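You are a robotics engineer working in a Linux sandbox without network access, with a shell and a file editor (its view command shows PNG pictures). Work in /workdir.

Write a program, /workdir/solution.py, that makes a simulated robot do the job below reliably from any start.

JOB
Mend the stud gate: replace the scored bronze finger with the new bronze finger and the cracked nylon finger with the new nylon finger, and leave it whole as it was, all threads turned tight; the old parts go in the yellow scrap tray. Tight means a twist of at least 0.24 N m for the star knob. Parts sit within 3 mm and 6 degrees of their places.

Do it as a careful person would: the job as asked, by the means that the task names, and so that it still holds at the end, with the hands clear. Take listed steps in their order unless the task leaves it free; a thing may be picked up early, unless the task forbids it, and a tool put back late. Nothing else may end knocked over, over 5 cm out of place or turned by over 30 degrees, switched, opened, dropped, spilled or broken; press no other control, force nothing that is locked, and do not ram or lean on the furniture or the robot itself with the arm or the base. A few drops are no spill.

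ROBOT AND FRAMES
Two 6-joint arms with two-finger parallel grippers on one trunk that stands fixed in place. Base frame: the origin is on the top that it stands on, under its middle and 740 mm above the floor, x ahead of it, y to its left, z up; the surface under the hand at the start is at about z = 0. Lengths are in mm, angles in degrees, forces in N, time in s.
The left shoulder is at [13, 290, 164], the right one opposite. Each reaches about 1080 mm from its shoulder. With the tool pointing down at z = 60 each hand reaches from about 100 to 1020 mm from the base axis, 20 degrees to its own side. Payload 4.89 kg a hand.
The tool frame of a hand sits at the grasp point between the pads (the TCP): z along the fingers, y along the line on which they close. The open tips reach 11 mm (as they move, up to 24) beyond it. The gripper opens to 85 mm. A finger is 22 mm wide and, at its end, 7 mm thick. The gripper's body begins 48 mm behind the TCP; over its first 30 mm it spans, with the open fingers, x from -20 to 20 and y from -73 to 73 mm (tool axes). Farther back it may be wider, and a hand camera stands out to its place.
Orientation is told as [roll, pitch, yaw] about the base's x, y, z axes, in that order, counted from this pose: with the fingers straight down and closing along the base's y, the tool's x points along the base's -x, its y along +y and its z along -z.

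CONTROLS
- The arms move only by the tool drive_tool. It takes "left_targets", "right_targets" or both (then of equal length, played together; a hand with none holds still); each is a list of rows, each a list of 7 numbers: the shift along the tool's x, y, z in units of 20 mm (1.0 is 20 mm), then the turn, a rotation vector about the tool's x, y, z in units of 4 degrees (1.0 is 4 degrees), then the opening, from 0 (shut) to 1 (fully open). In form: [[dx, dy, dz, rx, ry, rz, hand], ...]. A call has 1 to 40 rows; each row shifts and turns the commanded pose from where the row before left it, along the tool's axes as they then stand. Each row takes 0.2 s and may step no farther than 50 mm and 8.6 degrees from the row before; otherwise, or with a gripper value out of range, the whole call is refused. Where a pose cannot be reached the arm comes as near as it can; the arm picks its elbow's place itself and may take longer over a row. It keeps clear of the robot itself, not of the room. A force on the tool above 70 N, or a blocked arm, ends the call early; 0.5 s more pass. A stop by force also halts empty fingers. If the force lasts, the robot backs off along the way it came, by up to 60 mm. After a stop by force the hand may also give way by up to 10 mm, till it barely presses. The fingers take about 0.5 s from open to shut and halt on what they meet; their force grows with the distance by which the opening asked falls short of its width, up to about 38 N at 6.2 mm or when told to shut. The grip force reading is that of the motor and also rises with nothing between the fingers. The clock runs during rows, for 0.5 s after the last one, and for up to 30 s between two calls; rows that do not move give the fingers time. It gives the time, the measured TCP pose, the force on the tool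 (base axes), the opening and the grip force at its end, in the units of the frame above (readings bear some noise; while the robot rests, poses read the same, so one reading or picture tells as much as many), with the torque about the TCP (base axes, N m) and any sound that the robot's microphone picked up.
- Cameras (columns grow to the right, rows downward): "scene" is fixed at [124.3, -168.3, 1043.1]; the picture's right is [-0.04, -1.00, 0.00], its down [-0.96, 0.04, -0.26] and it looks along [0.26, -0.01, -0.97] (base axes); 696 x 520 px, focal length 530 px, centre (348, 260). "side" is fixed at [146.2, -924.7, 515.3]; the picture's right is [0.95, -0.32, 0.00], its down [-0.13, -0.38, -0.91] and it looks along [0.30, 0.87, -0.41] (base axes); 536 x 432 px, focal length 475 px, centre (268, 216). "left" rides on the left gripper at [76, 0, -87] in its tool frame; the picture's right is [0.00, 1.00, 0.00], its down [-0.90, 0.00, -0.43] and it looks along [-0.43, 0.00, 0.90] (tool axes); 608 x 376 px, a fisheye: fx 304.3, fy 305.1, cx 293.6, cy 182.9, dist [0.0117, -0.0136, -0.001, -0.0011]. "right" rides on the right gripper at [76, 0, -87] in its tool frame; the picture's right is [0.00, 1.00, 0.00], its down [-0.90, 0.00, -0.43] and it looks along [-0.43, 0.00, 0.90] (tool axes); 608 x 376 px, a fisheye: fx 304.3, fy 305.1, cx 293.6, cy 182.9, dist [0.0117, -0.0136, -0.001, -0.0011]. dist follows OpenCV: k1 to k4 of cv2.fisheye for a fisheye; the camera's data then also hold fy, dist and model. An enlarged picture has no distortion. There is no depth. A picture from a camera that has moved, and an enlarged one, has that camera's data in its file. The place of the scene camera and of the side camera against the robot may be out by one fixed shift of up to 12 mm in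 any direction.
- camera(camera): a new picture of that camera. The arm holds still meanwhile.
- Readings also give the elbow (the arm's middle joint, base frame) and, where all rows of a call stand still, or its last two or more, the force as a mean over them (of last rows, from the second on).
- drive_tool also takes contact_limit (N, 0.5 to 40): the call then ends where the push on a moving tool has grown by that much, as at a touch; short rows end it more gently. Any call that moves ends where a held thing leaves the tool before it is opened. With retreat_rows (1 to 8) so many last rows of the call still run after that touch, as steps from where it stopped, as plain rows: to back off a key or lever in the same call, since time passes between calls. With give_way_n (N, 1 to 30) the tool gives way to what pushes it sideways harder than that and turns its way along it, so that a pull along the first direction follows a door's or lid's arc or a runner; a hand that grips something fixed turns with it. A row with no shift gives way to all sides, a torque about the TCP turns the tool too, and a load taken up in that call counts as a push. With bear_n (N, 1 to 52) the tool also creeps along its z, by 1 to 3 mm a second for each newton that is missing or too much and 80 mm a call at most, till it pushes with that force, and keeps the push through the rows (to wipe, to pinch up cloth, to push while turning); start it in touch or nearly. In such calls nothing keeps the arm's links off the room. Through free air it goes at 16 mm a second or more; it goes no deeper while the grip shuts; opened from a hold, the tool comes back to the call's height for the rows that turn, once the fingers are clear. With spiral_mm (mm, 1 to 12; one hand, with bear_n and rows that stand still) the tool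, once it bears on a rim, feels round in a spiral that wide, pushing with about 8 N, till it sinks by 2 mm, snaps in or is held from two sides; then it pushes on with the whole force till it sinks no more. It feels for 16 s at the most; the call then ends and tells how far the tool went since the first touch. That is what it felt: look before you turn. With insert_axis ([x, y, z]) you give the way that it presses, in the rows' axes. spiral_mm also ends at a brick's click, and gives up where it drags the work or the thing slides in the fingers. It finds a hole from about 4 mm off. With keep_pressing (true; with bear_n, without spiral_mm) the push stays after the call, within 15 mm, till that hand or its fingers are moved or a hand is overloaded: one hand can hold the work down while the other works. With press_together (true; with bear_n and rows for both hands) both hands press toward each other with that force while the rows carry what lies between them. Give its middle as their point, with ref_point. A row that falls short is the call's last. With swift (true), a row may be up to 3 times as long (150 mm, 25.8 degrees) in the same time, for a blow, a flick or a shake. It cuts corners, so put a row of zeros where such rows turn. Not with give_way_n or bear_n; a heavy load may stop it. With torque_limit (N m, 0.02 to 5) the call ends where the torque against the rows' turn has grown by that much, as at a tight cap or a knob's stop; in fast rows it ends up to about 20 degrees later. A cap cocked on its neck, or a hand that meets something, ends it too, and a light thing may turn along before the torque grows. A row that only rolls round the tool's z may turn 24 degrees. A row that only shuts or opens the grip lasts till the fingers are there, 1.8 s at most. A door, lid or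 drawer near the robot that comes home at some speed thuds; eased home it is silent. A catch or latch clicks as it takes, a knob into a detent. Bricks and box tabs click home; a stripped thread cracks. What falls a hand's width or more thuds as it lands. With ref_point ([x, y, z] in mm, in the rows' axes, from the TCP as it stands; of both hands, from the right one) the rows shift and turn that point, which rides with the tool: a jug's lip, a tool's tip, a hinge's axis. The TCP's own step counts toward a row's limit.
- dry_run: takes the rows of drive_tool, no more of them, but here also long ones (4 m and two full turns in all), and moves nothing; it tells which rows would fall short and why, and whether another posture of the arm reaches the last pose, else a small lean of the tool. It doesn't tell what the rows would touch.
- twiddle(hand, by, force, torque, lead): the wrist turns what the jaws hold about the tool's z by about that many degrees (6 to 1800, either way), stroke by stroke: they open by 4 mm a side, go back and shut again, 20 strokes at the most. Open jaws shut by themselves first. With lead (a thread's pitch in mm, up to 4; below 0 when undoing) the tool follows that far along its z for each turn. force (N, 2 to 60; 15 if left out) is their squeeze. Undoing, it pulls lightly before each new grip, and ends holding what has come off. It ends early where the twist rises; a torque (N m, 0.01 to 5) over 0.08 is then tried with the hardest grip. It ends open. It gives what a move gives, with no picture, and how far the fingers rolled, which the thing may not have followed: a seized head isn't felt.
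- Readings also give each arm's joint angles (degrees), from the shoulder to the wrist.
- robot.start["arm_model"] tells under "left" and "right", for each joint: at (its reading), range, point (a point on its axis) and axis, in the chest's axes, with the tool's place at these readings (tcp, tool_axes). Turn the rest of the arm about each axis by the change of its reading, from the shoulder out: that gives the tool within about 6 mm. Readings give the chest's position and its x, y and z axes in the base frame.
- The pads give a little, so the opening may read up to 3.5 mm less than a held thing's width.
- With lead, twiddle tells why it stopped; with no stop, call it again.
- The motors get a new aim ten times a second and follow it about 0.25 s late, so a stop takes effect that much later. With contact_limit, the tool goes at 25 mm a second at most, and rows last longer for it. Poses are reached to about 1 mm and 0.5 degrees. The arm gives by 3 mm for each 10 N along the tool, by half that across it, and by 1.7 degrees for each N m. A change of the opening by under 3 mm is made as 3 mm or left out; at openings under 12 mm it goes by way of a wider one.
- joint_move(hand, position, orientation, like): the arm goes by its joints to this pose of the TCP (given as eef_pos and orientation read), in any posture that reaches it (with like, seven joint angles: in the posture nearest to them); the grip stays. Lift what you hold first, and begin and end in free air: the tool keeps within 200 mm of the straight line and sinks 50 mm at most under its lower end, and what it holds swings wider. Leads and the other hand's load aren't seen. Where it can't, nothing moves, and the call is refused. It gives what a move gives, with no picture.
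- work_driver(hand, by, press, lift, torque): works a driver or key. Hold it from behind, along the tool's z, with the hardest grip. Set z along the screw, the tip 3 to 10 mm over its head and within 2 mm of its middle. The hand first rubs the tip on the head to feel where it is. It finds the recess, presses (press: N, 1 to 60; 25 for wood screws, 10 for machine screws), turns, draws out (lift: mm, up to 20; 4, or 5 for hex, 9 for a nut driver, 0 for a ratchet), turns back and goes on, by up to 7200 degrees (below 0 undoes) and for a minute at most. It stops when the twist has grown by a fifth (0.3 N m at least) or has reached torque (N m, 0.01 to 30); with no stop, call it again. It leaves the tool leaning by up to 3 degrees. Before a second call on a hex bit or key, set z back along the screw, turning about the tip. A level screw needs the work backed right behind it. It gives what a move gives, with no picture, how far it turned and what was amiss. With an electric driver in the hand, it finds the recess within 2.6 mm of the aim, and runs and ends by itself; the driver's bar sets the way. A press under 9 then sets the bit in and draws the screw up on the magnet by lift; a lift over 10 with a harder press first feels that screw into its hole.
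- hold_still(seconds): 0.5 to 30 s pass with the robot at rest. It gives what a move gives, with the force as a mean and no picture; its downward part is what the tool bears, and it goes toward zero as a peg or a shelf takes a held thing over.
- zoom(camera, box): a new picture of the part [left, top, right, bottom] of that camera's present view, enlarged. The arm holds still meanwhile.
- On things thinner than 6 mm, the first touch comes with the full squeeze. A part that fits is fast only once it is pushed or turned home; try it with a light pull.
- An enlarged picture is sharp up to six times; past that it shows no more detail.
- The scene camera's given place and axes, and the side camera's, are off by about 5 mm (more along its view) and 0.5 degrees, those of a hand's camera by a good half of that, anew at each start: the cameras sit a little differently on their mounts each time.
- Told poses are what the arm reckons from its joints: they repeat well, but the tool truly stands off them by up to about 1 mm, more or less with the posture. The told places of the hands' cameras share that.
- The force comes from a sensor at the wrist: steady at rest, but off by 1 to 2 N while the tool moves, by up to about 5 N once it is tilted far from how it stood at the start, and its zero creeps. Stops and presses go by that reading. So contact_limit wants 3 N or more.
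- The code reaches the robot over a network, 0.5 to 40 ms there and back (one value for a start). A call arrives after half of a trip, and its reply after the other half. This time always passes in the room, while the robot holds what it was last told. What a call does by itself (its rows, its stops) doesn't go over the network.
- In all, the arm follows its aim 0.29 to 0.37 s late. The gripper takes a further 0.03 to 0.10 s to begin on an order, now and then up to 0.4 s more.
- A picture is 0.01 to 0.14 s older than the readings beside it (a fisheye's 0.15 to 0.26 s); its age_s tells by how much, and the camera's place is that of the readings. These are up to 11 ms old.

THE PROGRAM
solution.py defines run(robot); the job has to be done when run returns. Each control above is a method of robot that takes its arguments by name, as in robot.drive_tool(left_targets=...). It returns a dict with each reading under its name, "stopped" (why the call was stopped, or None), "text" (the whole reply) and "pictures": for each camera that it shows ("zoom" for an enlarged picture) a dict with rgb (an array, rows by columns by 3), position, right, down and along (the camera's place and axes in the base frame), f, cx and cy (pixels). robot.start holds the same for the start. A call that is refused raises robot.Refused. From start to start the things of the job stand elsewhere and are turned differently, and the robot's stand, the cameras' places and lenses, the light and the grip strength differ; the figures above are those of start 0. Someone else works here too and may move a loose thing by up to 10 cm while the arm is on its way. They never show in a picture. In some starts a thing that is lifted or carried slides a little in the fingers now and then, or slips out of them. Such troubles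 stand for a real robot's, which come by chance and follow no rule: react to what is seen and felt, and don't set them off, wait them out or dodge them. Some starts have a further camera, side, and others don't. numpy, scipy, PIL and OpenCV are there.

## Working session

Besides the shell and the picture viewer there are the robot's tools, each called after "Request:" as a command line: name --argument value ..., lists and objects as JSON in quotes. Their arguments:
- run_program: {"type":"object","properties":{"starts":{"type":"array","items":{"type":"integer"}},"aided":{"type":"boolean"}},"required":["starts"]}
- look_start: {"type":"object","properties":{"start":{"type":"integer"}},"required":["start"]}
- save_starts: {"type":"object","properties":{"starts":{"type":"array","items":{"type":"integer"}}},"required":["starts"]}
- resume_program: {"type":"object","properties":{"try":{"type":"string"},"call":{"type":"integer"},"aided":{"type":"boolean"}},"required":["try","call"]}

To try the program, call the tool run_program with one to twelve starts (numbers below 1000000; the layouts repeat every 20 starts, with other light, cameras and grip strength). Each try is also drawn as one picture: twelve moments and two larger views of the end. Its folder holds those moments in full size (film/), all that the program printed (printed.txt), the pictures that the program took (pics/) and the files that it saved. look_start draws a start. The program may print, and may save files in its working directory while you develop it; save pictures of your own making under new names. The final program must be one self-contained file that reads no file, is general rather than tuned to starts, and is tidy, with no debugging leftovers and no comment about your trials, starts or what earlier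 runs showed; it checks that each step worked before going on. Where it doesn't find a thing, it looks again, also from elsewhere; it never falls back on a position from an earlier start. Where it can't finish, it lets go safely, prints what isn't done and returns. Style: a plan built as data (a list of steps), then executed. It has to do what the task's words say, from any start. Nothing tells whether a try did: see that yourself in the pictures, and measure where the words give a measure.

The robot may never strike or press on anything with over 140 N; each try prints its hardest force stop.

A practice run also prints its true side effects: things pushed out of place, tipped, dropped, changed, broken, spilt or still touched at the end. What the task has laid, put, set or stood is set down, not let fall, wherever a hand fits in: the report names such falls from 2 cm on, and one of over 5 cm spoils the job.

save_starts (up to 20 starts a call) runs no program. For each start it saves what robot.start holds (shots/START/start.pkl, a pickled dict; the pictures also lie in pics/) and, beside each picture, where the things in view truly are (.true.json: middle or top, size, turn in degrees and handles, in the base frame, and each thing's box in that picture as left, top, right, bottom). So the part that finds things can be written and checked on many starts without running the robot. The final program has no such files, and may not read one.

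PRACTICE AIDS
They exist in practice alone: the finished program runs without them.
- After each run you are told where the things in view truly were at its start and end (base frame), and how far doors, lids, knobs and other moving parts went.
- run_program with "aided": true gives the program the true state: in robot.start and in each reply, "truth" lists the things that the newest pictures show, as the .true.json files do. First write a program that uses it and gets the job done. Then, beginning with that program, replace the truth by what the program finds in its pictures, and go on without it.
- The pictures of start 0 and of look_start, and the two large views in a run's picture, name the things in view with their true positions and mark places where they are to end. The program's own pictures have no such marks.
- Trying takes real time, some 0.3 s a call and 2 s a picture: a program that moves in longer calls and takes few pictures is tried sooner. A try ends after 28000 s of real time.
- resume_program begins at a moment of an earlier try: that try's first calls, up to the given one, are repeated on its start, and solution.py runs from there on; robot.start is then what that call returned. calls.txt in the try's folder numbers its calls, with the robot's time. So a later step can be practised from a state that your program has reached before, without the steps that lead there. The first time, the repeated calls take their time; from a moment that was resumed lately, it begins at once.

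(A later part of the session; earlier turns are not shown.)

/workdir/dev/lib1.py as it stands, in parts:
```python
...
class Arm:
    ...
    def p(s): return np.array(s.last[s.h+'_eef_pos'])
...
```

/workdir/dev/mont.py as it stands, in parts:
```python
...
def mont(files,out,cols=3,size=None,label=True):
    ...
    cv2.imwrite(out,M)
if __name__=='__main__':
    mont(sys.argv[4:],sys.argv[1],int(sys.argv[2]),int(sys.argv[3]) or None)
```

View /workdir/view/a.png

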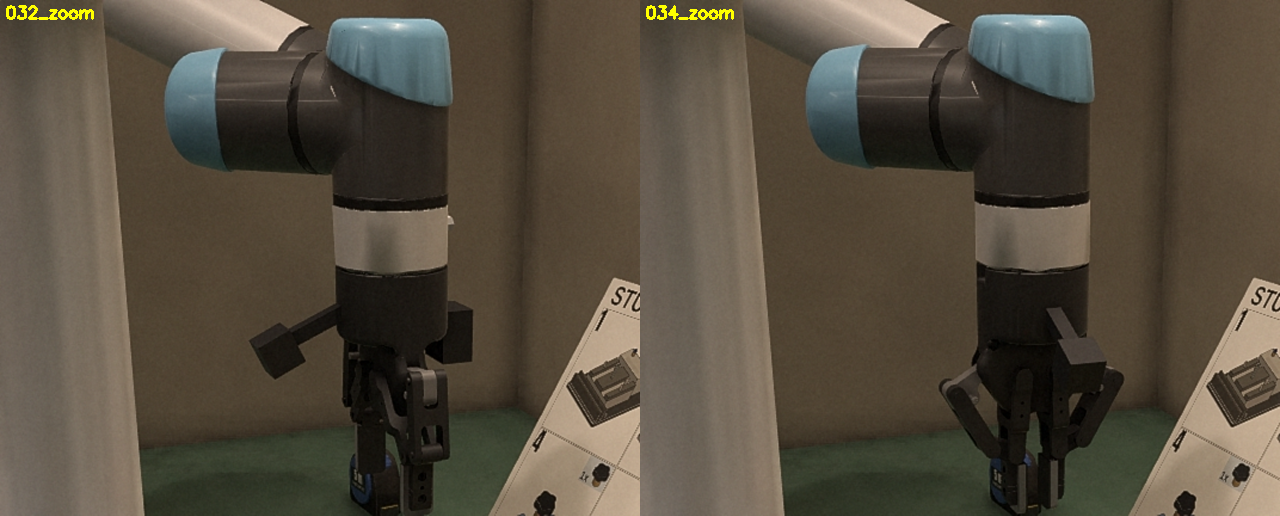

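```bash
mkdir -p /workdir/src && cd /workdir && cat > src/a_geom.py <<'EOF'
import itertools

import cv2
import numpy as np
from scipy import ndimage
from scipy.spatial.transform import Rotation

# ---------------------------------------------------------------- frames and solids

X, Y, Z = np.eye(3)
TOOL_DOWN = np.diag([-1.0, 1.0, -1.0])


def turn(axis, degrees):
    return Rotation.from_rotvec(np.asarray(axis, float) * np.radians(degrees)).as_matrix()


def frame(origin=(0, 0, 0), axes=None):
    pose = np.eye(4)
    pose[:3, 3] = origin
    if axes is not None:
        pose[:3, :3] = axes
    return pose


def flat(x, y, z=0.0, yaw=0.0):
    return frame((x, y, z), turn(Z, yaw))


def nudge(step):
    """The pose for a shift (mm) and a rotation vector (degrees)."""
    return frame(step[:3], turn(step[3:], 1.0))


def raised(pose, height):
    return frame(Z * height) @ pose


def inverse(pose):
    return frame(-pose[:3, :3].T @ pose[:3, 3], pose[:3, :3].T)


def carry(pose, points):
    return np.asarray(points) @ pose[:3, :3].T + pose[:3, 3]


def unit(vectors):
    return vectors / (np.linalg.norm(vectors, axis=-1, keepdims=True) + 1e-12)


def angle_between(a, b):
    return float(np.degrees(np.arccos(np.clip(unit(a) @ unit(b), -1, 1))))


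def heading(vector):
    return float(np.degrees(np.arctan2(vector[1], vector[0])))


def wrap(degrees):
    return (degrees + 180.0) % 360.0 - 180.0


def box(x0, x1, y0, y1):
    (x0, x1), (y0, y1) = sorted((x0, x1)), sorted((y0, y1))
    return np.array([[x0, y0], [x1, y0], [x1, y1], [x0, y1]], float)


def arc(x, y, radius, degrees):
    return np.stack([x + radius * np.cos(np.radians(degrees)), y + radius * np.sin(np.radians(degrees))], 1)


def disc(x, y, radius, sides=16):
    return arc(x, y, radius, np.arange(sides) * 360.0 / sides)


def rounded(x0, x1, y0, y1, radius):
    corners = box(x0 + radius, x1 - radius, y0 + radius, y1 - radius)
    return np.vstack([arc(x, y, radius, 180 + 90 * k + np.linspace(0, 90, 5)) for k, (x, y) in enumerate(corners)])


class Prism:
    """An outline (anticlockwise) drawn out from z0 to z1. A hollow one is a bore and has only its rims."""

    def __init__(self, outline, z0, z1, drawn=True, solid=True, hollow=False):
        self.outline, self.z0, self.z1 = np.asarray(outline, float), z0, z1
        self.drawn, self.solid, self.hollow = drawn, solid and not hollow, hollow
        along = unit(np.roll(self.outline, -1, 0) - self.outline)
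        self.sides = np.stack([along[:, 1], -along[:, 0], 0 * along[:, 0]], 1)
        self.normals = np.vstack([self.sides, Z, -Z])
        self.offsets = np.r_[(self.sides[:, :2] * self.outline).sum(1), z1, -z0]
        self.middle = np.r_[self.outline.mean(0), (z0 + z1) / 2]
        self.radius = np.hypot(np.linalg.norm(self.outline - self.middle[:2], axis=1).max(), (z1 - z0) / 2)

    def edges(self):
        """Yields each edge's two ends, the normals of its two faces, and whether it is a sharp one."""
        count = len(self.outline)
        for i in range(count):
            a, b = self.outline[i], self.outline[(i + 1) % count]
            for z, face in ((self.z1, Z), (self.z0, -Z)):
                yield np.r_[a, z], np.r_[b, z], face, face if self.hollow else self.sides[i], True
            if not self.hollow:
                sharp = self.sides[i] @ self.sides[i - 1] < 0.5
                yield np.r_[a, self.z0], np.r_[a, self.z1], self.sides[i], self.sides[i - 1], sharp


class Shape:
    """A union of prisms, with points sampled along its edges."""

    def __init__(self, prisms, spacing=3.0):
        self.prisms = prisms
        self.solids = [prism for prism in prisms if prism.solid]
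        rows = []
        for prism in prisms:
            for a, b, face, other, sharp in prism.edges() if prism.drawn else ():
                length = np.linalg.norm(b - a)
                count = max(1, int(round(length / spacing)))
                for share in (np.arange(count) + 0.5) / count:
                    rows.append(np.r_[a + share * (b - a), (b - a) / length, face, other, sharp, length / count])
        rows = np.reshape(rows, (-1, 14))
        self.points, self.tangents, self.faces, self.others = (rows[:, k:k + 3] for k in (0, 3, 6, 9))
        self.sharp, self.weights = rows[:, 12] > 0, np.minimum(rows[:, 13] / spacing, 1.0)

    def distance(self, points):
        """About how far the points lie outside (negative: inside)."""
        gaps = [(points @ prism.normals.T - prism.offsets).max(-1) for prism in self.solids]
        return np.min(gaps, 0)

    def hides(self, eye, points, slack=0.3):
        hidden = np.zeros(len(points), bool)
        rays = points - eye
        ways = unit(rays)
        for prism in self.solids:
            near = np.flatnonzero(np.linalg.norm(np.cross(ways, prism.middle - eye), axis=1) < prism.radius)
            slope = rays[near] @ prism.normals.T
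            share = (prism.offsets - slack - prism.normals @ eye) / np.where(abs(slope) < 1e-9, 1e-9, slope)
            enter = np.where(slope <= -1e-9, share, 0.0).max(1)
            leave = np.where(slope > -1e-9, share, 1.0).min(1)
            hidden[near[(enter < np.minimum(leave, 1.0)) & (leave > 0)]] = True
        return hidden
EOF
cat > dev/geo.py <<'EOF'
import sys,json,glob
exec(open('/workdir/src/a_geom.py').read())
def load(path):
    d=json.load(open(path[:-4]+'.json')); d['rgb']=cv2.imread(path)[:,:,::-1].copy(); return d
class V:
    def __init__(s,d):
        s.d=d; A=np.stack([d['right'],d['down'],d['along']],1); u,_,v=np.linalg.svd(A); s.told=frame(d['position'],u@v)
        s.im=cv2.GaussianBlur(np.log(d['rgb'].astype(np.float32)+12),(0,0),1.0)
    def proj(s,P,corr):
        c=carry(inverse(s.told@corr),P); return c[:,:2]/c[:,2:]*s.d['f']+[s.d['cx'],s.d['cy']]
def edges(prisms):
    E=[e for p in prisms if p.drawn for e in p.edges()]
    return [np.array([e[k] for e in E]) for k in range(5)]
def fitgeo(builder,par,views,free,sig=None,occ=None,Ls=(14,10,6,4,3,3),out=None):
    """views: list of (V,camera key,builder key)"""
    par=dict(par); sig=sig or {}; par0=dict(par)
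    def corr(par,k): return nudge(np.array([par.get(f'{k}{i}',0.) for i in range(6)]))
    for it,L in enumerate(Ls+(0,)):
        M=[];ims=[]
        for v,k,bk in views:
            pr,T=builder(par,bk); A,B,F,O,S=edges(pr); sh=Shape(pr,1e3)
            n=np.maximum(1,np.round(np.linalg.norm(B-A,axis=1)/2.5)).astype(int)
            idx=np.repeat(np.arange(len(A)),n); fr=np.concatenate([(np.arange(m)+.5)/m for m in n])
            P=A[idx]+(B-A)[idx]*fr[:,None]; eye=carry(inverse(T),(v.told@corr(par,k))[:3,3]); w=unit(eye-P)
            f1=(w*F[idx]).sum(1);f2=(w*O[idx]).sum(1)
            ok=(f1*f2<0)|(S[idx]&(f1>.1)&(f2>.1)); ok&=~sh.hides(eye,P,.1)&(sh.distance(P)>-.1)
            uv=v.proj(carry(T,P),corr(par,k)); t=unit(v.proj(carry(T,P+unit(B-A)[idx]*.1),corr(par,k))-uv); nr=t[:,::-1]*[1,-1]
            H,W=v.im.shape[:2]; ok&=(uv>8).all(1)&(uv<[W-8,H-8]).all(1)
            if occ: ok&=~occ(v,k,uv)
            idx,fr,uv,nr=idx[ok],fr[ok],uv[ok],nr[ok]
            if L==0:
                im=cv2.resize(v.d['rgb'][:,:,::-1],None,fx=2,fy=2,interpolation=cv2.INTER_CUBIC)
                for u in uv: cv2.circle(im,(int((u[0]*2)*4),int((u[1]*2)*4)),5,(0,0,255),-1,cv2.LINE_AA,2)
                ims.append(im); continue
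            s=np.arange(-L-1,L+1.01,.5); q=(uv[:,None]+nr[:,None]*s[:,None]-.5).astype(np.float32)
            pf=cv2.remap(v.im,q[...,0],q[...,1],cv2.INTER_LINEAR); g=np.linalg.norm(pf[:,2:]-pf[:,:-2],axis=2); s=s[1:-1]
            pk=(g[:,1:-1]>=g[:,2:])&(g[:,1:-1]>g[:,:-2]); sc=np.minimum(g[:,1:-1],.25)*pk*np.exp(-.5*(s[1:-1]/(.6*L))**2); j=sc.argmax(1)+1; r=np.arange(len(j))
            d=s[j]+.25*(g[r,j-1]-g[r,j+1])/(g[r,j-1]-2*g[r,j]+g[r,j+1]-1e-9); good=(g[r,j]>.04)&(sc.max(1)>0)
            M.append((idx[good],fr[good],(uv+nr*d[:,None])[good],nr[good]))
        if L==0: break
        def res(par):
            R=[];cache={}
            for (v,k,bk),(idx,fr,m,nr) in zip(views,M):
                if bk not in cache: pr,T=builder(par,bk); cache[bk]=(edges(pr),T)
                (A,B,*_),T=cache[bk]; R.append(((v.proj(carry(T,A[idx]+(B-A)[idx]*fr[:,None]),corr(par,k))-m)*nr).sum(1))
            return np.concatenate(R)
        r0=res(par); J=np.stack([(res({**par,k:par.get(k,0)+.01})-r0)/.01 for k in free],1); pw=np.array([1/sig.get(k,3.)**2 for k in free]); x0=np.array([par.get(k,0)-par0.get(k,0) for k in free]); dx=np.zeros(len(free))
        for _ in range(8):
            w=1/(1+((r0+J@dx)/(.2*L))**2)**2; dx=-np.linalg.solve(J.T@(J*w[:,None])+np.diag(pw),J.T@(w*r0)+pw*x0)
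        for k,d in zip(free,dx): par[k]=par.get(k,0)+d
        rr=r0+J@dx
    print('n',len(rr),'med',np.median(abs(rr)).round(2),{k:round(float(par[k]),2) for k in free})
    if out:
        sys.path.insert(0,'/workdir/dev'); from mont import mont; mont(ims,out,min(3,len(ims)),760)
    return par
def finger(p): return [Prism([[52.5,8],[p['fs'],8],[-52.5,p['ft']],[-52.5,-p['ft']],[p['fs'],-8],[52.5,-8]],-10,10),Prism(disc(p['hx'],0,p['hr']),-10,10,hollow=True)]
def gate(p,bk):
    pr=[Prism(rounded(p['px0'],p['px1'],-p['py'],p['py'],6),0,p['pz']),Prism(box(p['bx0'],p['bx1'],-p['by'],p['by']),p['pz'],30),
        Prism(box(p['bx0'],p['bx1'],-p['cy'],p['cy']),30,p['wz']),Prism(box(p['rx0'],p['rx1'],-p['ry'],p['ry']),p['pz'],p['rz']),Prism(disc(0,0,p['sr']),38,p['sz'])]
    for s in (1,-1):
        pr+=[Prism(box(p['bx0'],p['bx1'],s*p['wy0'],s*p['wy1']),30,p['wz']),Prism(disc(p['pinx'],s*26,p['pinr']),30,p['pinz']),Prism(disc(0,s*p['dy'],p['dr']),38,p['dz']),Prism(disc(p['fx'],s*p['fy'],p['fr']),p['rz'],p['fz'])]
    for k in '12': pr.append(Prism(box(p['l'+k]-p['lw'],p['l'+k]+p['lw'],-p['ly'],p['ly']),p['pz'],p['lz']))
    if bk in('f','c'):
        for s in (1,-1): pr+=[Prism(q.outline+[p['fx0'],s*26],30,50,hollow=q.hollow) for q in finger(p)]
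    if bk=='c':
        pr+=[Prism(rounded(-p['cx_'],p['cx_'],-p['cy_'],p['cy_'],p['cr']),p['cz0'],p['cz1'])]+[Prism(rounded(-26,26,*sorted((s*p['cf'],s*50)),2.5),38,p['cz0']) for s in (1,-1)]
        pr+=[Prism(disc(0,0,20),72,85,drawn=False)]
    return pr,flat(330+p.get('gx',0),-80+p.get('gy',0),p.get('gz',0),p.get('gyaw',0))
if __name__=='__main__':
    par=dict(px0=-86,px1=84,py=75,pz=8,bx0=-43,bx1=43,by=50,cy=17,wz=38,rx0=46,rx1=83,ry=43,rz=50,sr=4,sz=69,wy0=35,wy1=49,pinx=32,pinr=4,pinz=43,dy=43,dr=3,dz=47,fx=73,fy=26,fr=4.5,fz=63,l1=-58,l2=-75,lw=2.5,ly=73,lz=28,fs=-34.5,ft=2,hx=41.5,hr=4.5,fx0=-9.5,cx_=26,cy_=50,cr=3,cz0=50.5,cz1=58.5,cf=35)
    R='/workdir/runs/'
    views=[(V(load(R+f'006_start0/pics/{n}_zoom.png')),'h','e') for n in (103,105,107)]+[(V(load(R+'006_start0/pics/111_zoom.png')),'s','e'),(V(load(R+'004_start0/pics/055_zoom.png')),'h','f'),(V(load(R+'002_start0/pics/013_zoom.png')),'h','c'),
      (V(load(R+'006_start0/pics/101_zoom.png')),'h','e'),(V(load(R+'004_start0/pics/053_zoom.png')),'h','f')]+[(V(load(R+f'002_start0/pics/0{n}_zoom.png')),'h','c') for n in (17,20,23,27,30)]+[(V(load(R+'002_start0/pics/007_zoom.png')),'s','c')]
    occ=lambda v,k,uv: (uv[:,1]>450)&(abs(uv[:,0]-295)>195)&(k=='h')
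    cams=[f'{k}{i}' for k in 'hs' for i in range(6)]
    sig={**{f'{k}{i}':.3 for k in 'hs' for i in (3,4,5)},'s0':8,'s1':8,'s2':8}
    par=fitgeo(gate,par,views,cams+['gx','gy'],sig,occ,Ls=(30,20,14))
    par=fitgeo(gate,par,views,[k for k in par if k not in('cz1','wz')],sig,occ,Ls=(16,12,10,6,4,3,3))
    fitgeo(gate,par,views[:6],['gx'],sig,occ,Ls=(3,),out='/workdir/view/a.png')
    json.dump(par,open('/workdir/dev/par.json','w'))
EOF
time python3 dev/geo.py
```

```text
n 15555 med 2.19 {'h0': 2.21, 'h1': 1.19, 'h2': 0.18, 'h3': 0.36, 'h4': -0.08, 'h5': 0.01, 's0': -14.89, 's1': -0.76, 's2': -0.07, 's3': -0.0, 's4': 0.87, 's5': -0.1, 'gx': 0.66, 'gy': -0.68}
n 13674 med 0.81 {'px0': -80.29, 'px1': 84.28, 'py': 74.87, 'pz': 8.14, 'bx0': -40.28, 'bx1': 45.32, 'by': 50.21, 'cy': 16.8, 'rx0': 47.24, 'rx1': 84.6, 'ry': 43.59, 'rz': 45.99, 'sr': 3.88, 'sz': 67.2, 'wy0': 34.86, 'wy1': 49.33, 'pinx': 33.12, 'pinr': 3.9, 'pinz': 40.89, 'dy': 42.75, 'dr': 2.99, 'dz': 46.19, 'fx': 75.79, 'fy': 26.03, 'fr': 4.06, 'fz': 62.48, 'l1': -57.21, 'l2': -74.12, 'lw': 2.04, 'ly': 72.37, 'lz': 28.14, 'fs': -38.79, 'ft': 2.14, 'hx': 42.62, 'hr': 4.25, 'fx0': -9.66, 'cx_': 26.16, 'cy_': 49.91, 'cr': 2.92, 'cz0': 58.39, 'cf': 35.63, 'h0': 2.08, 'h1': 0.08, 'h2': 0.39, 'h3': 0.07, 'h4': -0.01, 'h5': -0.11, 's0': 9.68, 's1': -12.52, 's2': -9.57, 's3': -0.6, 's4': -0.45, 's5': 0.05, 'gx': 0.35, 'gy': -0.66}
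n 5815 med 0.85 {'gx': 0.31}
real	0m22.534s
user	0m22.864s
sys	0m0.403s
```

View /workdir/view/a.png

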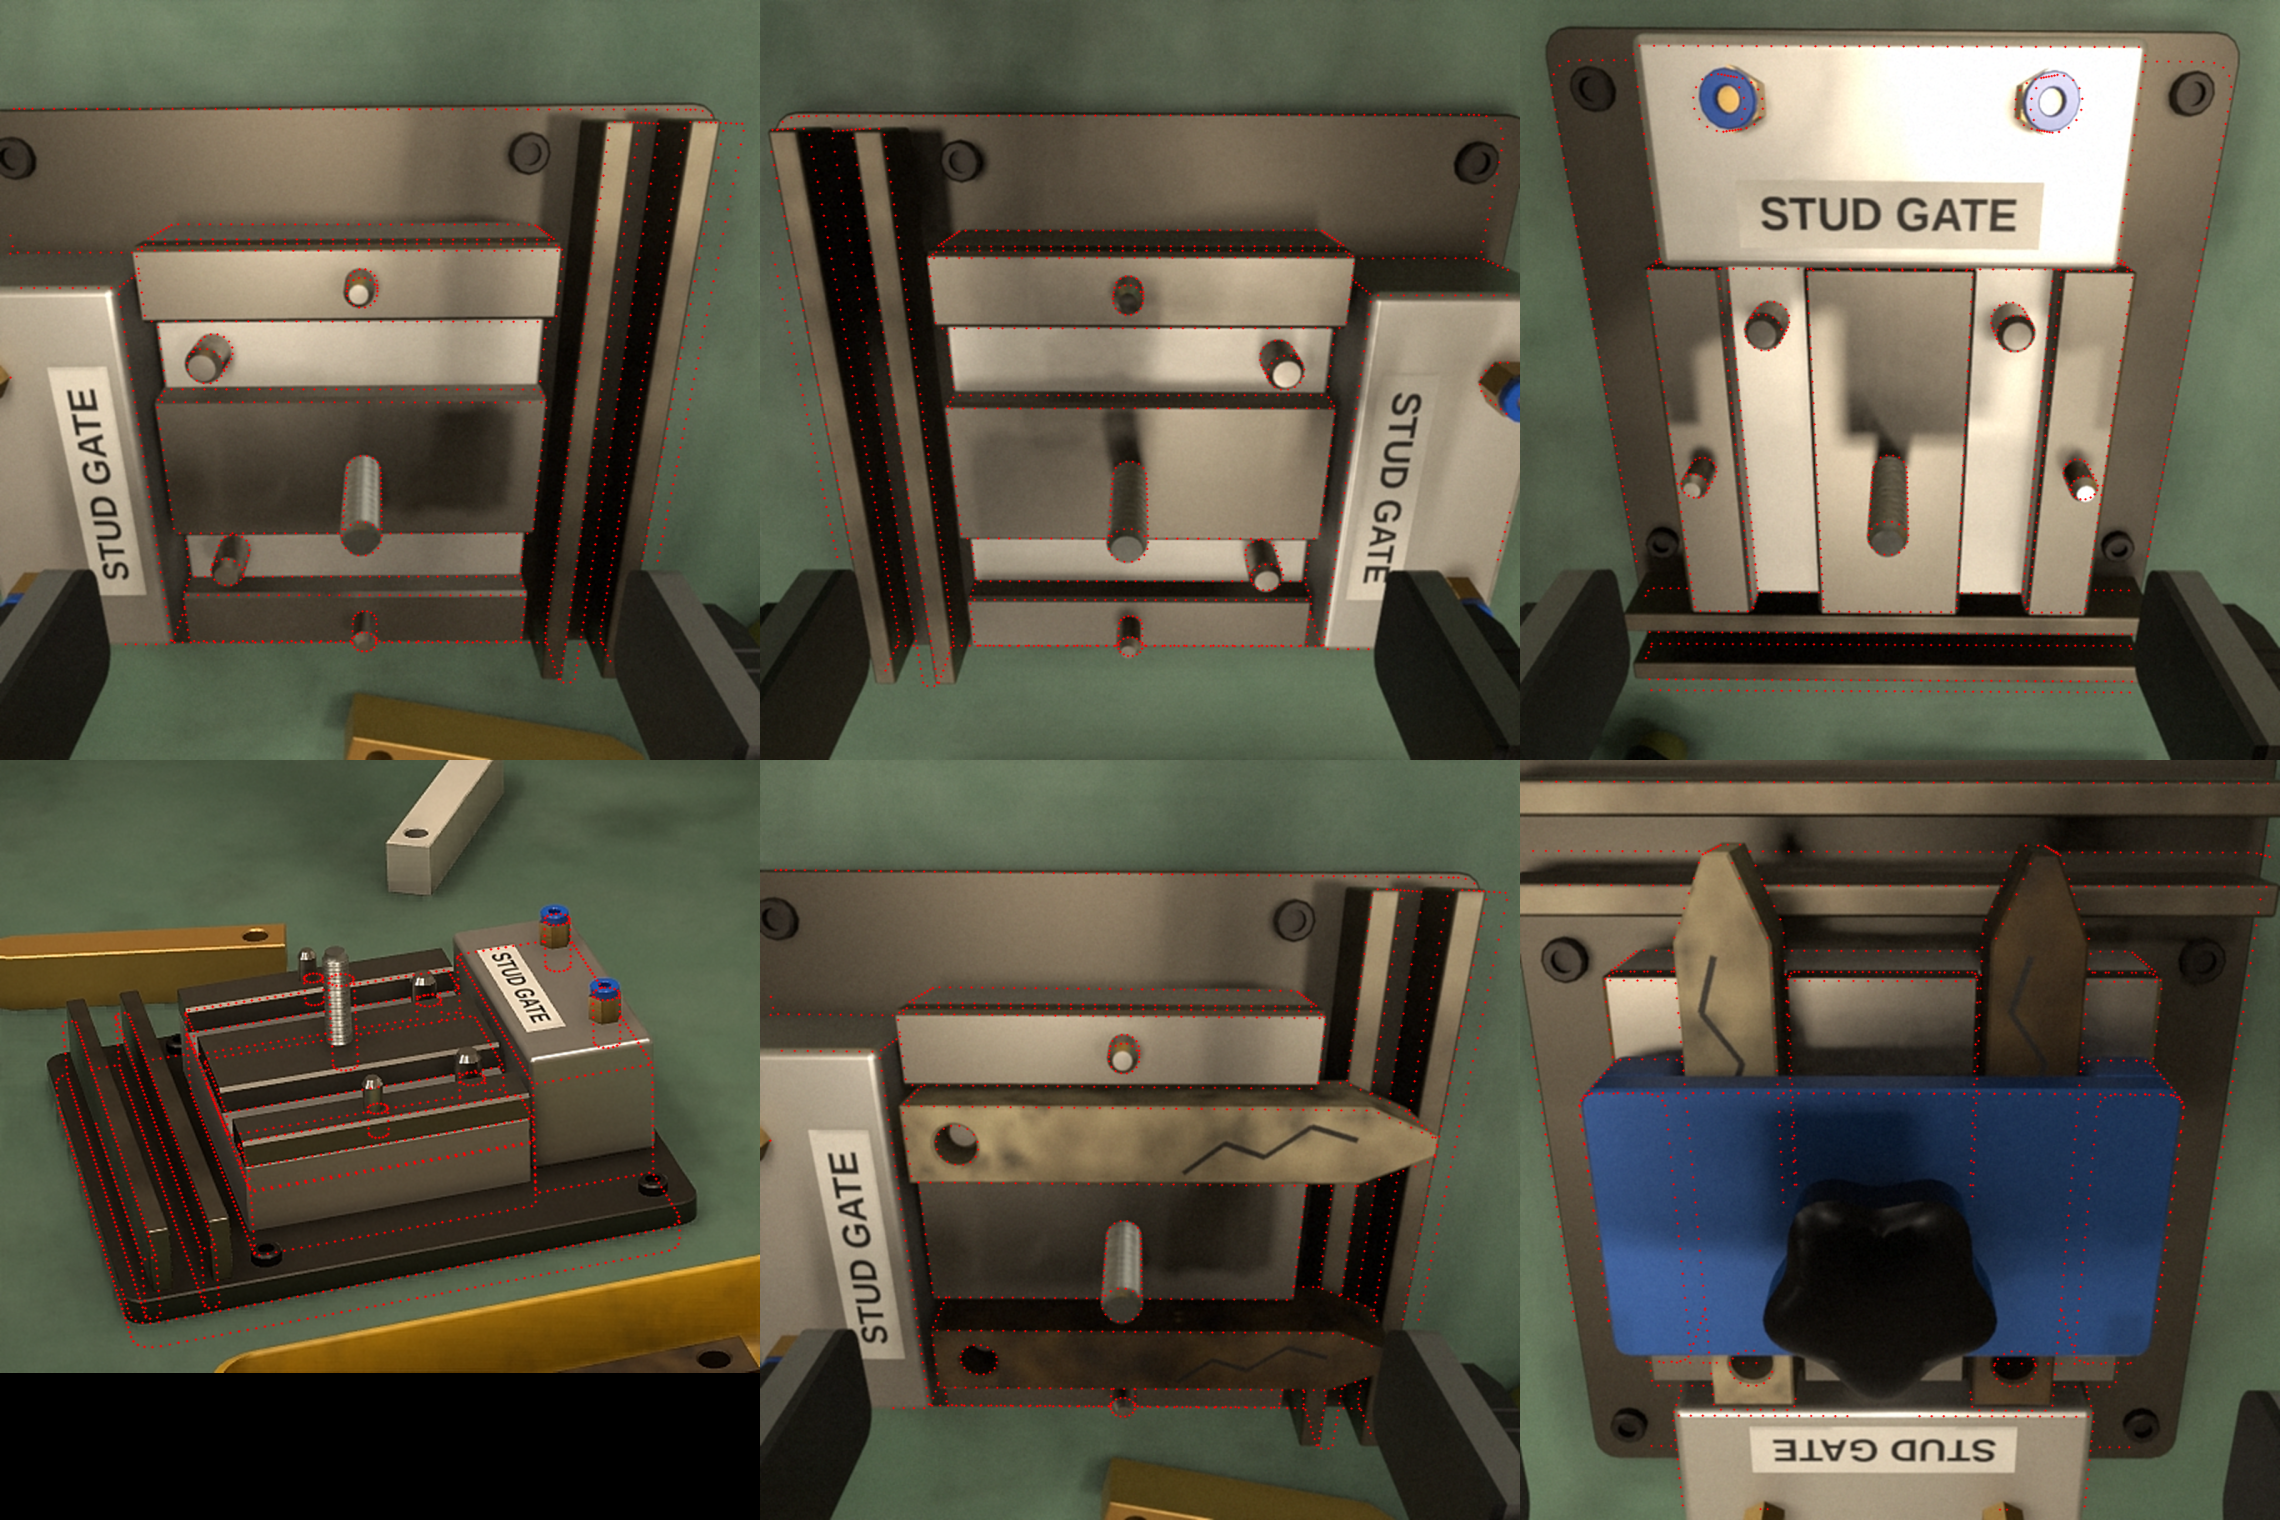

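```bash
cd /workdir && ls && ls dev src view runs && cat src/a_geom.py && cat dev/lib1.py
```

```text
dev
pics
runs
shots
solution.py
src
start0
view
dev:
geo.py
lib0.py
lib1.py
mont.py
par.json

runs:
002_start0
003_start0
004_start0
005_start0
006_start0
007_start0
008_start0
008_start1
008_start2
008_start3
008_start4
008_start5
009_start0
009_start3
009_start4
009_start5
009_start7
009_start9

src:
a_geom.py

view:
a.png
b.png
c.png
sc0.png
sc1.png
sc2.png
sc3.png
sc4.png
import itertools

import cv2
import numpy as np
from scipy import ndimage
from scipy.spatial.transform import Rotation

# ---------------------------------------------------------------- frames and solids

X, Y, Z = np.eye(3)
TOOL_DOWN = np.diag([-1.0, 1.0, -1.0])


def turn(axis, degrees):
    return Rotation.from_rotvec(np.asarray(axis, float) * np.radians(degrees)).as_matrix()


def frame(origin=(0, 0, 0), axes=None):
    pose = np.eye(4)
    pose[:3, 3] = origin
    if axes is not None:
        pose[:3, :3] = axes
    return pose


def flat(x, y, z=0.0, yaw=0.0):
    return frame((x, y, z), turn(Z, yaw))


def nudge(step):
    """The pose for a shift (mm) and a rotation vector (degrees)."""
    return frame(step[:3], turn(step[3:], 1.0))


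def raised(pose, height):
    return frame(Z * height) @ pose


def inverse(pose):
    return frame(-pose[:3, :3].T @ pose[:3, 3], pose[:3, :3].T)


def carry(pose, points):
    return np.asarray(points) @ pose[:3, :3].T + pose[:3, 3]


def unit(vectors):
    return vectors / (np.linalg.norm(vectors, axis=-1, keepdims=True) + 1e-12)


def angle_between(a, b):
    return float(np.degrees(np.arccos(np.clip(unit(a) @ unit(b), -1, 1))))


def heading(vector):
    return float(np.degrees(np.arctan2(vector[1], vector[0])))


def wrap(degrees):
    return (degrees + 180.0) % 360.0 - 180.0


def box(x0, x1, y0, y1):
    (x0, x1), (y0, y1) = sorted((x0, x1)), sorted((y0, y1))
    return np.array([[x0, y0], [x1, y0], [x1, y1], [x0, y1]], float)


def arc(x, y, radius, degrees):
    return np.stack([x + radius * np.cos(np.radians(degrees)), y + radius * np.sin(np.radians(degrees))], 1)


def disc(x, y, radius, sides=16):
    return arc(x, y, radius, np.arange(sides) * 360.0 / sides)


def rounded(x0, x1, y0, y1, radius):
    corners = box(x0 + radius, x1 - radius, y0 + radius, y1 - radius)
    return np.vstack([arc(x, y, radius, 180 + 90 * k + np.linspace(0, 90, 5)) for k, (x, y) in enumerate(corners)])


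class Prism:
    """An outline (anticlockwise) drawn out from z0 to z1. A hollow one is a bore and has only its rims."""

    def __init__(self, outline, z0, z1, drawn=True, solid=True, hollow=False):
        self.outline, self.z0, self.z1 = np.asarray(outline, float), z0, z1
        self.drawn, self.solid, self.hollow = drawn, solid and not hollow, hollow
        along = unit(np.roll(self.outline, -1, 0) - self.outline)
        self.sides = np.stack([along[:, 1], -along[:, 0], 0 * along[:, 0]], 1)
        self.normals = np.vstack([self.sides, Z, -Z])
        self.offsets = np.r_[(self.sides[:, :2] * self.outline).sum(1), z1, -z0]
        self.middle = np.r_[self.outline.mean(0), (z0 + z1) / 2]
        self.radius = np.hypot(np.linalg.norm(self.outline - self.middle[:2], axis=1).max(), (z1 - z0) / 2)

    def edges(self):
        """Yields each edge's two ends, the normals of its two faces, and whether it is a sharp one."""
        count = len(self.outline)
        for i in range(count):
            a, b = self.outline[i], self.outline[(i + 1) % count]
            for z, face in ((self.z1, Z), (self.z0, -Z)):
                yield np.r_[a, z], np.r_[b, z], face, face if self.hollow else self.sides[i], True
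            if not self.hollow:
                sharp = self.sides[i] @ self.sides[i - 1] < 0.5
                yield np.r_[a, self.z0], np.r_[a, self.z1], self.sides[i], self.sides[i - 1], sharp


class Shape:
    """A union of prisms, with points sampled along its edges."""

    def __init__(self, prisms, spacing=3.0):
        self.prisms = prisms
        self.solids = [prism for prism in prisms if prism.solid]
        rows = []
        for prism in prisms:
            for a, b, face, other, sharp in prism.edges() if prism.drawn else ():
                length = np.linalg.norm(b - a)
                count = max(1, int(round(length / spacing)))
                for share in (np.arange(count) + 0.5) / count:
                    rows.append(np.r_[a + share * (b - a), (b - a) / length, face, other, sharp, length / count])
        rows = np.reshape(rows, (-1, 14))
        self.points, self.tangents, self.faces, self.others = (rows[:, k:k + 3] for k in (0, 3, 6, 9))
        self.sharp, self.weights = rows[:, 12] > 0, np.minimum(rows[:, 13] / spacing, 1.0)

    def distance(self, points):
        """About how far the points lie outside (negative: inside)."""
        gaps = [(points @ prism.normals.T - prism.offsets).max(-1) for prism in self.solids]
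        return np.min(gaps, 0)

    def hides(self, eye, points, slack=0.3):
        hidden = np.zeros(len(points), bool)
        rays = points - eye
        ways = unit(rays)
        for prism in self.solids:
            near = np.flatnonzero(np.linalg.norm(np.cross(ways, prism.middle - eye), axis=1) < prism.radius)
            slope = rays[near] @ prism.normals.T
            share = (prism.offsets - slack - prism.normals @ eye) / np.where(abs(slope) < 1e-9, 1e-9, slope)
            enter = np.where(slope <= -1e-9, share, 0.0).max(1)
            leave = np.where(slope > -1e-9, share, 1.0).min(1)
            hidden[near[(enter < np.minimum(leave, 1.0)) & (leave > 0)]] = True
        return hidden
import numpy as np, cv2, pickle
from scipy.spatial.transform import Rotation as Rot
R0=np.diag([-1.,1.,-1.])
def ori2R(o): return Rot.from_euler('xyz',o,degrees=True).as_matrix()@R0
def Rof(yaw=0,pitch=0,roll=0): return ori2R([roll,pitch,yaw])
def dirv(a): return np.array([np.cos(np.radians(a)),np.sin(np.radians(a)),0])
class Arm:
    def __init__(s,robot,hand,last=None):
        s.r=robot; s.h=hand; s.last=last or robot.start; s.grip=min(85,s.last[hand+'_opening']); s.sync()
    def sync(s): s.ap,s.aR=s.p,s.R
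    @property
    def p(s): return np.array(s.last[s.h+'_eef_pos'])
    @property
    def R(s): return ori2R(s.last[s.h+'_orientation'])
    @property
    def yaw(s):
        j=s.last[s.h+'_joint angles']; y=j[6]-j[0] if s.h=='left' else j[0]-j[6]
        o=s.last[s.h+'_orientation'][2]; return o+360*round((y-o)/360)
    def go(s,p=None,yaw=None,grip=None,step=40,still=0,quiet=False,**kw):
        p=s.ap if p is None else np.array(p,float)
        y0=s.yaw; yaw=round(y0,1) if yaw is None else yaw
        if grip is not None: s.grip=grip
        n=int(max(1,np.ceil(np.linalg.norm(p-s.ap)/step),np.ceil(abs(yaw-y0)/8)))
        rows=[];pc,Rc=s.ap,s.aR
        for i in range(1,n+1):
            pn=s.ap+(p-s.ap)*i/n; Rn=Rof(y0+(yaw-y0)*i/n)
            rows.append([float(v) for v in [*(Rc.T@(pn-pc)/20),*(np.degrees(Rot.from_matrix(Rc.T@Rn).as_rotvec())/4),s.grip/85]]); pc,Rc=pn,Rn
        rows+=[[0,0,0,0,0,0,s.grip/85]]*still
        for i in range(0,len(rows),40):
            s.last=s.r.drive_tool(**{s.h+'_targets':rows[i:i+40]},**kw)
            if s.last['stopped']: break
        if s.last['stopped'] or 'bear_n' in kw: s.sync()
        else: s.ap,s.aR=pc+(s.p-pc)*(0 if kw else .3),Rc
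        if not quiet: s.show('go',p)
        return s.last
    def show(s,tag,p=''):
        l=s.last;h=s.h
        print(tag,np.round(p,1) if len(p) else '',l['time_s'],l[h+'_eef_pos'],l[h+'_orientation'],'F',l[h+'_ft_force'],'T',l[h+'_torque'],'op',l[h+'_opening'],l[h+'_finger_force'],(l['stopped'] or '')[:60],[t for t in l['text'].split('\n') if not t.startswith(('left','right','chest','time_s','stopped in'))])
def tr(r,key):
    print('  TRUTH',[(t['name'],t['centre'],t['yaw'],t['tilt'],t['foot_top_z']) for t in r['truth'] if key in t['name'] and 'centre' in t])
def truth(r,name):
    return [t for t in r['truth'] if t['name']==name][0]
```

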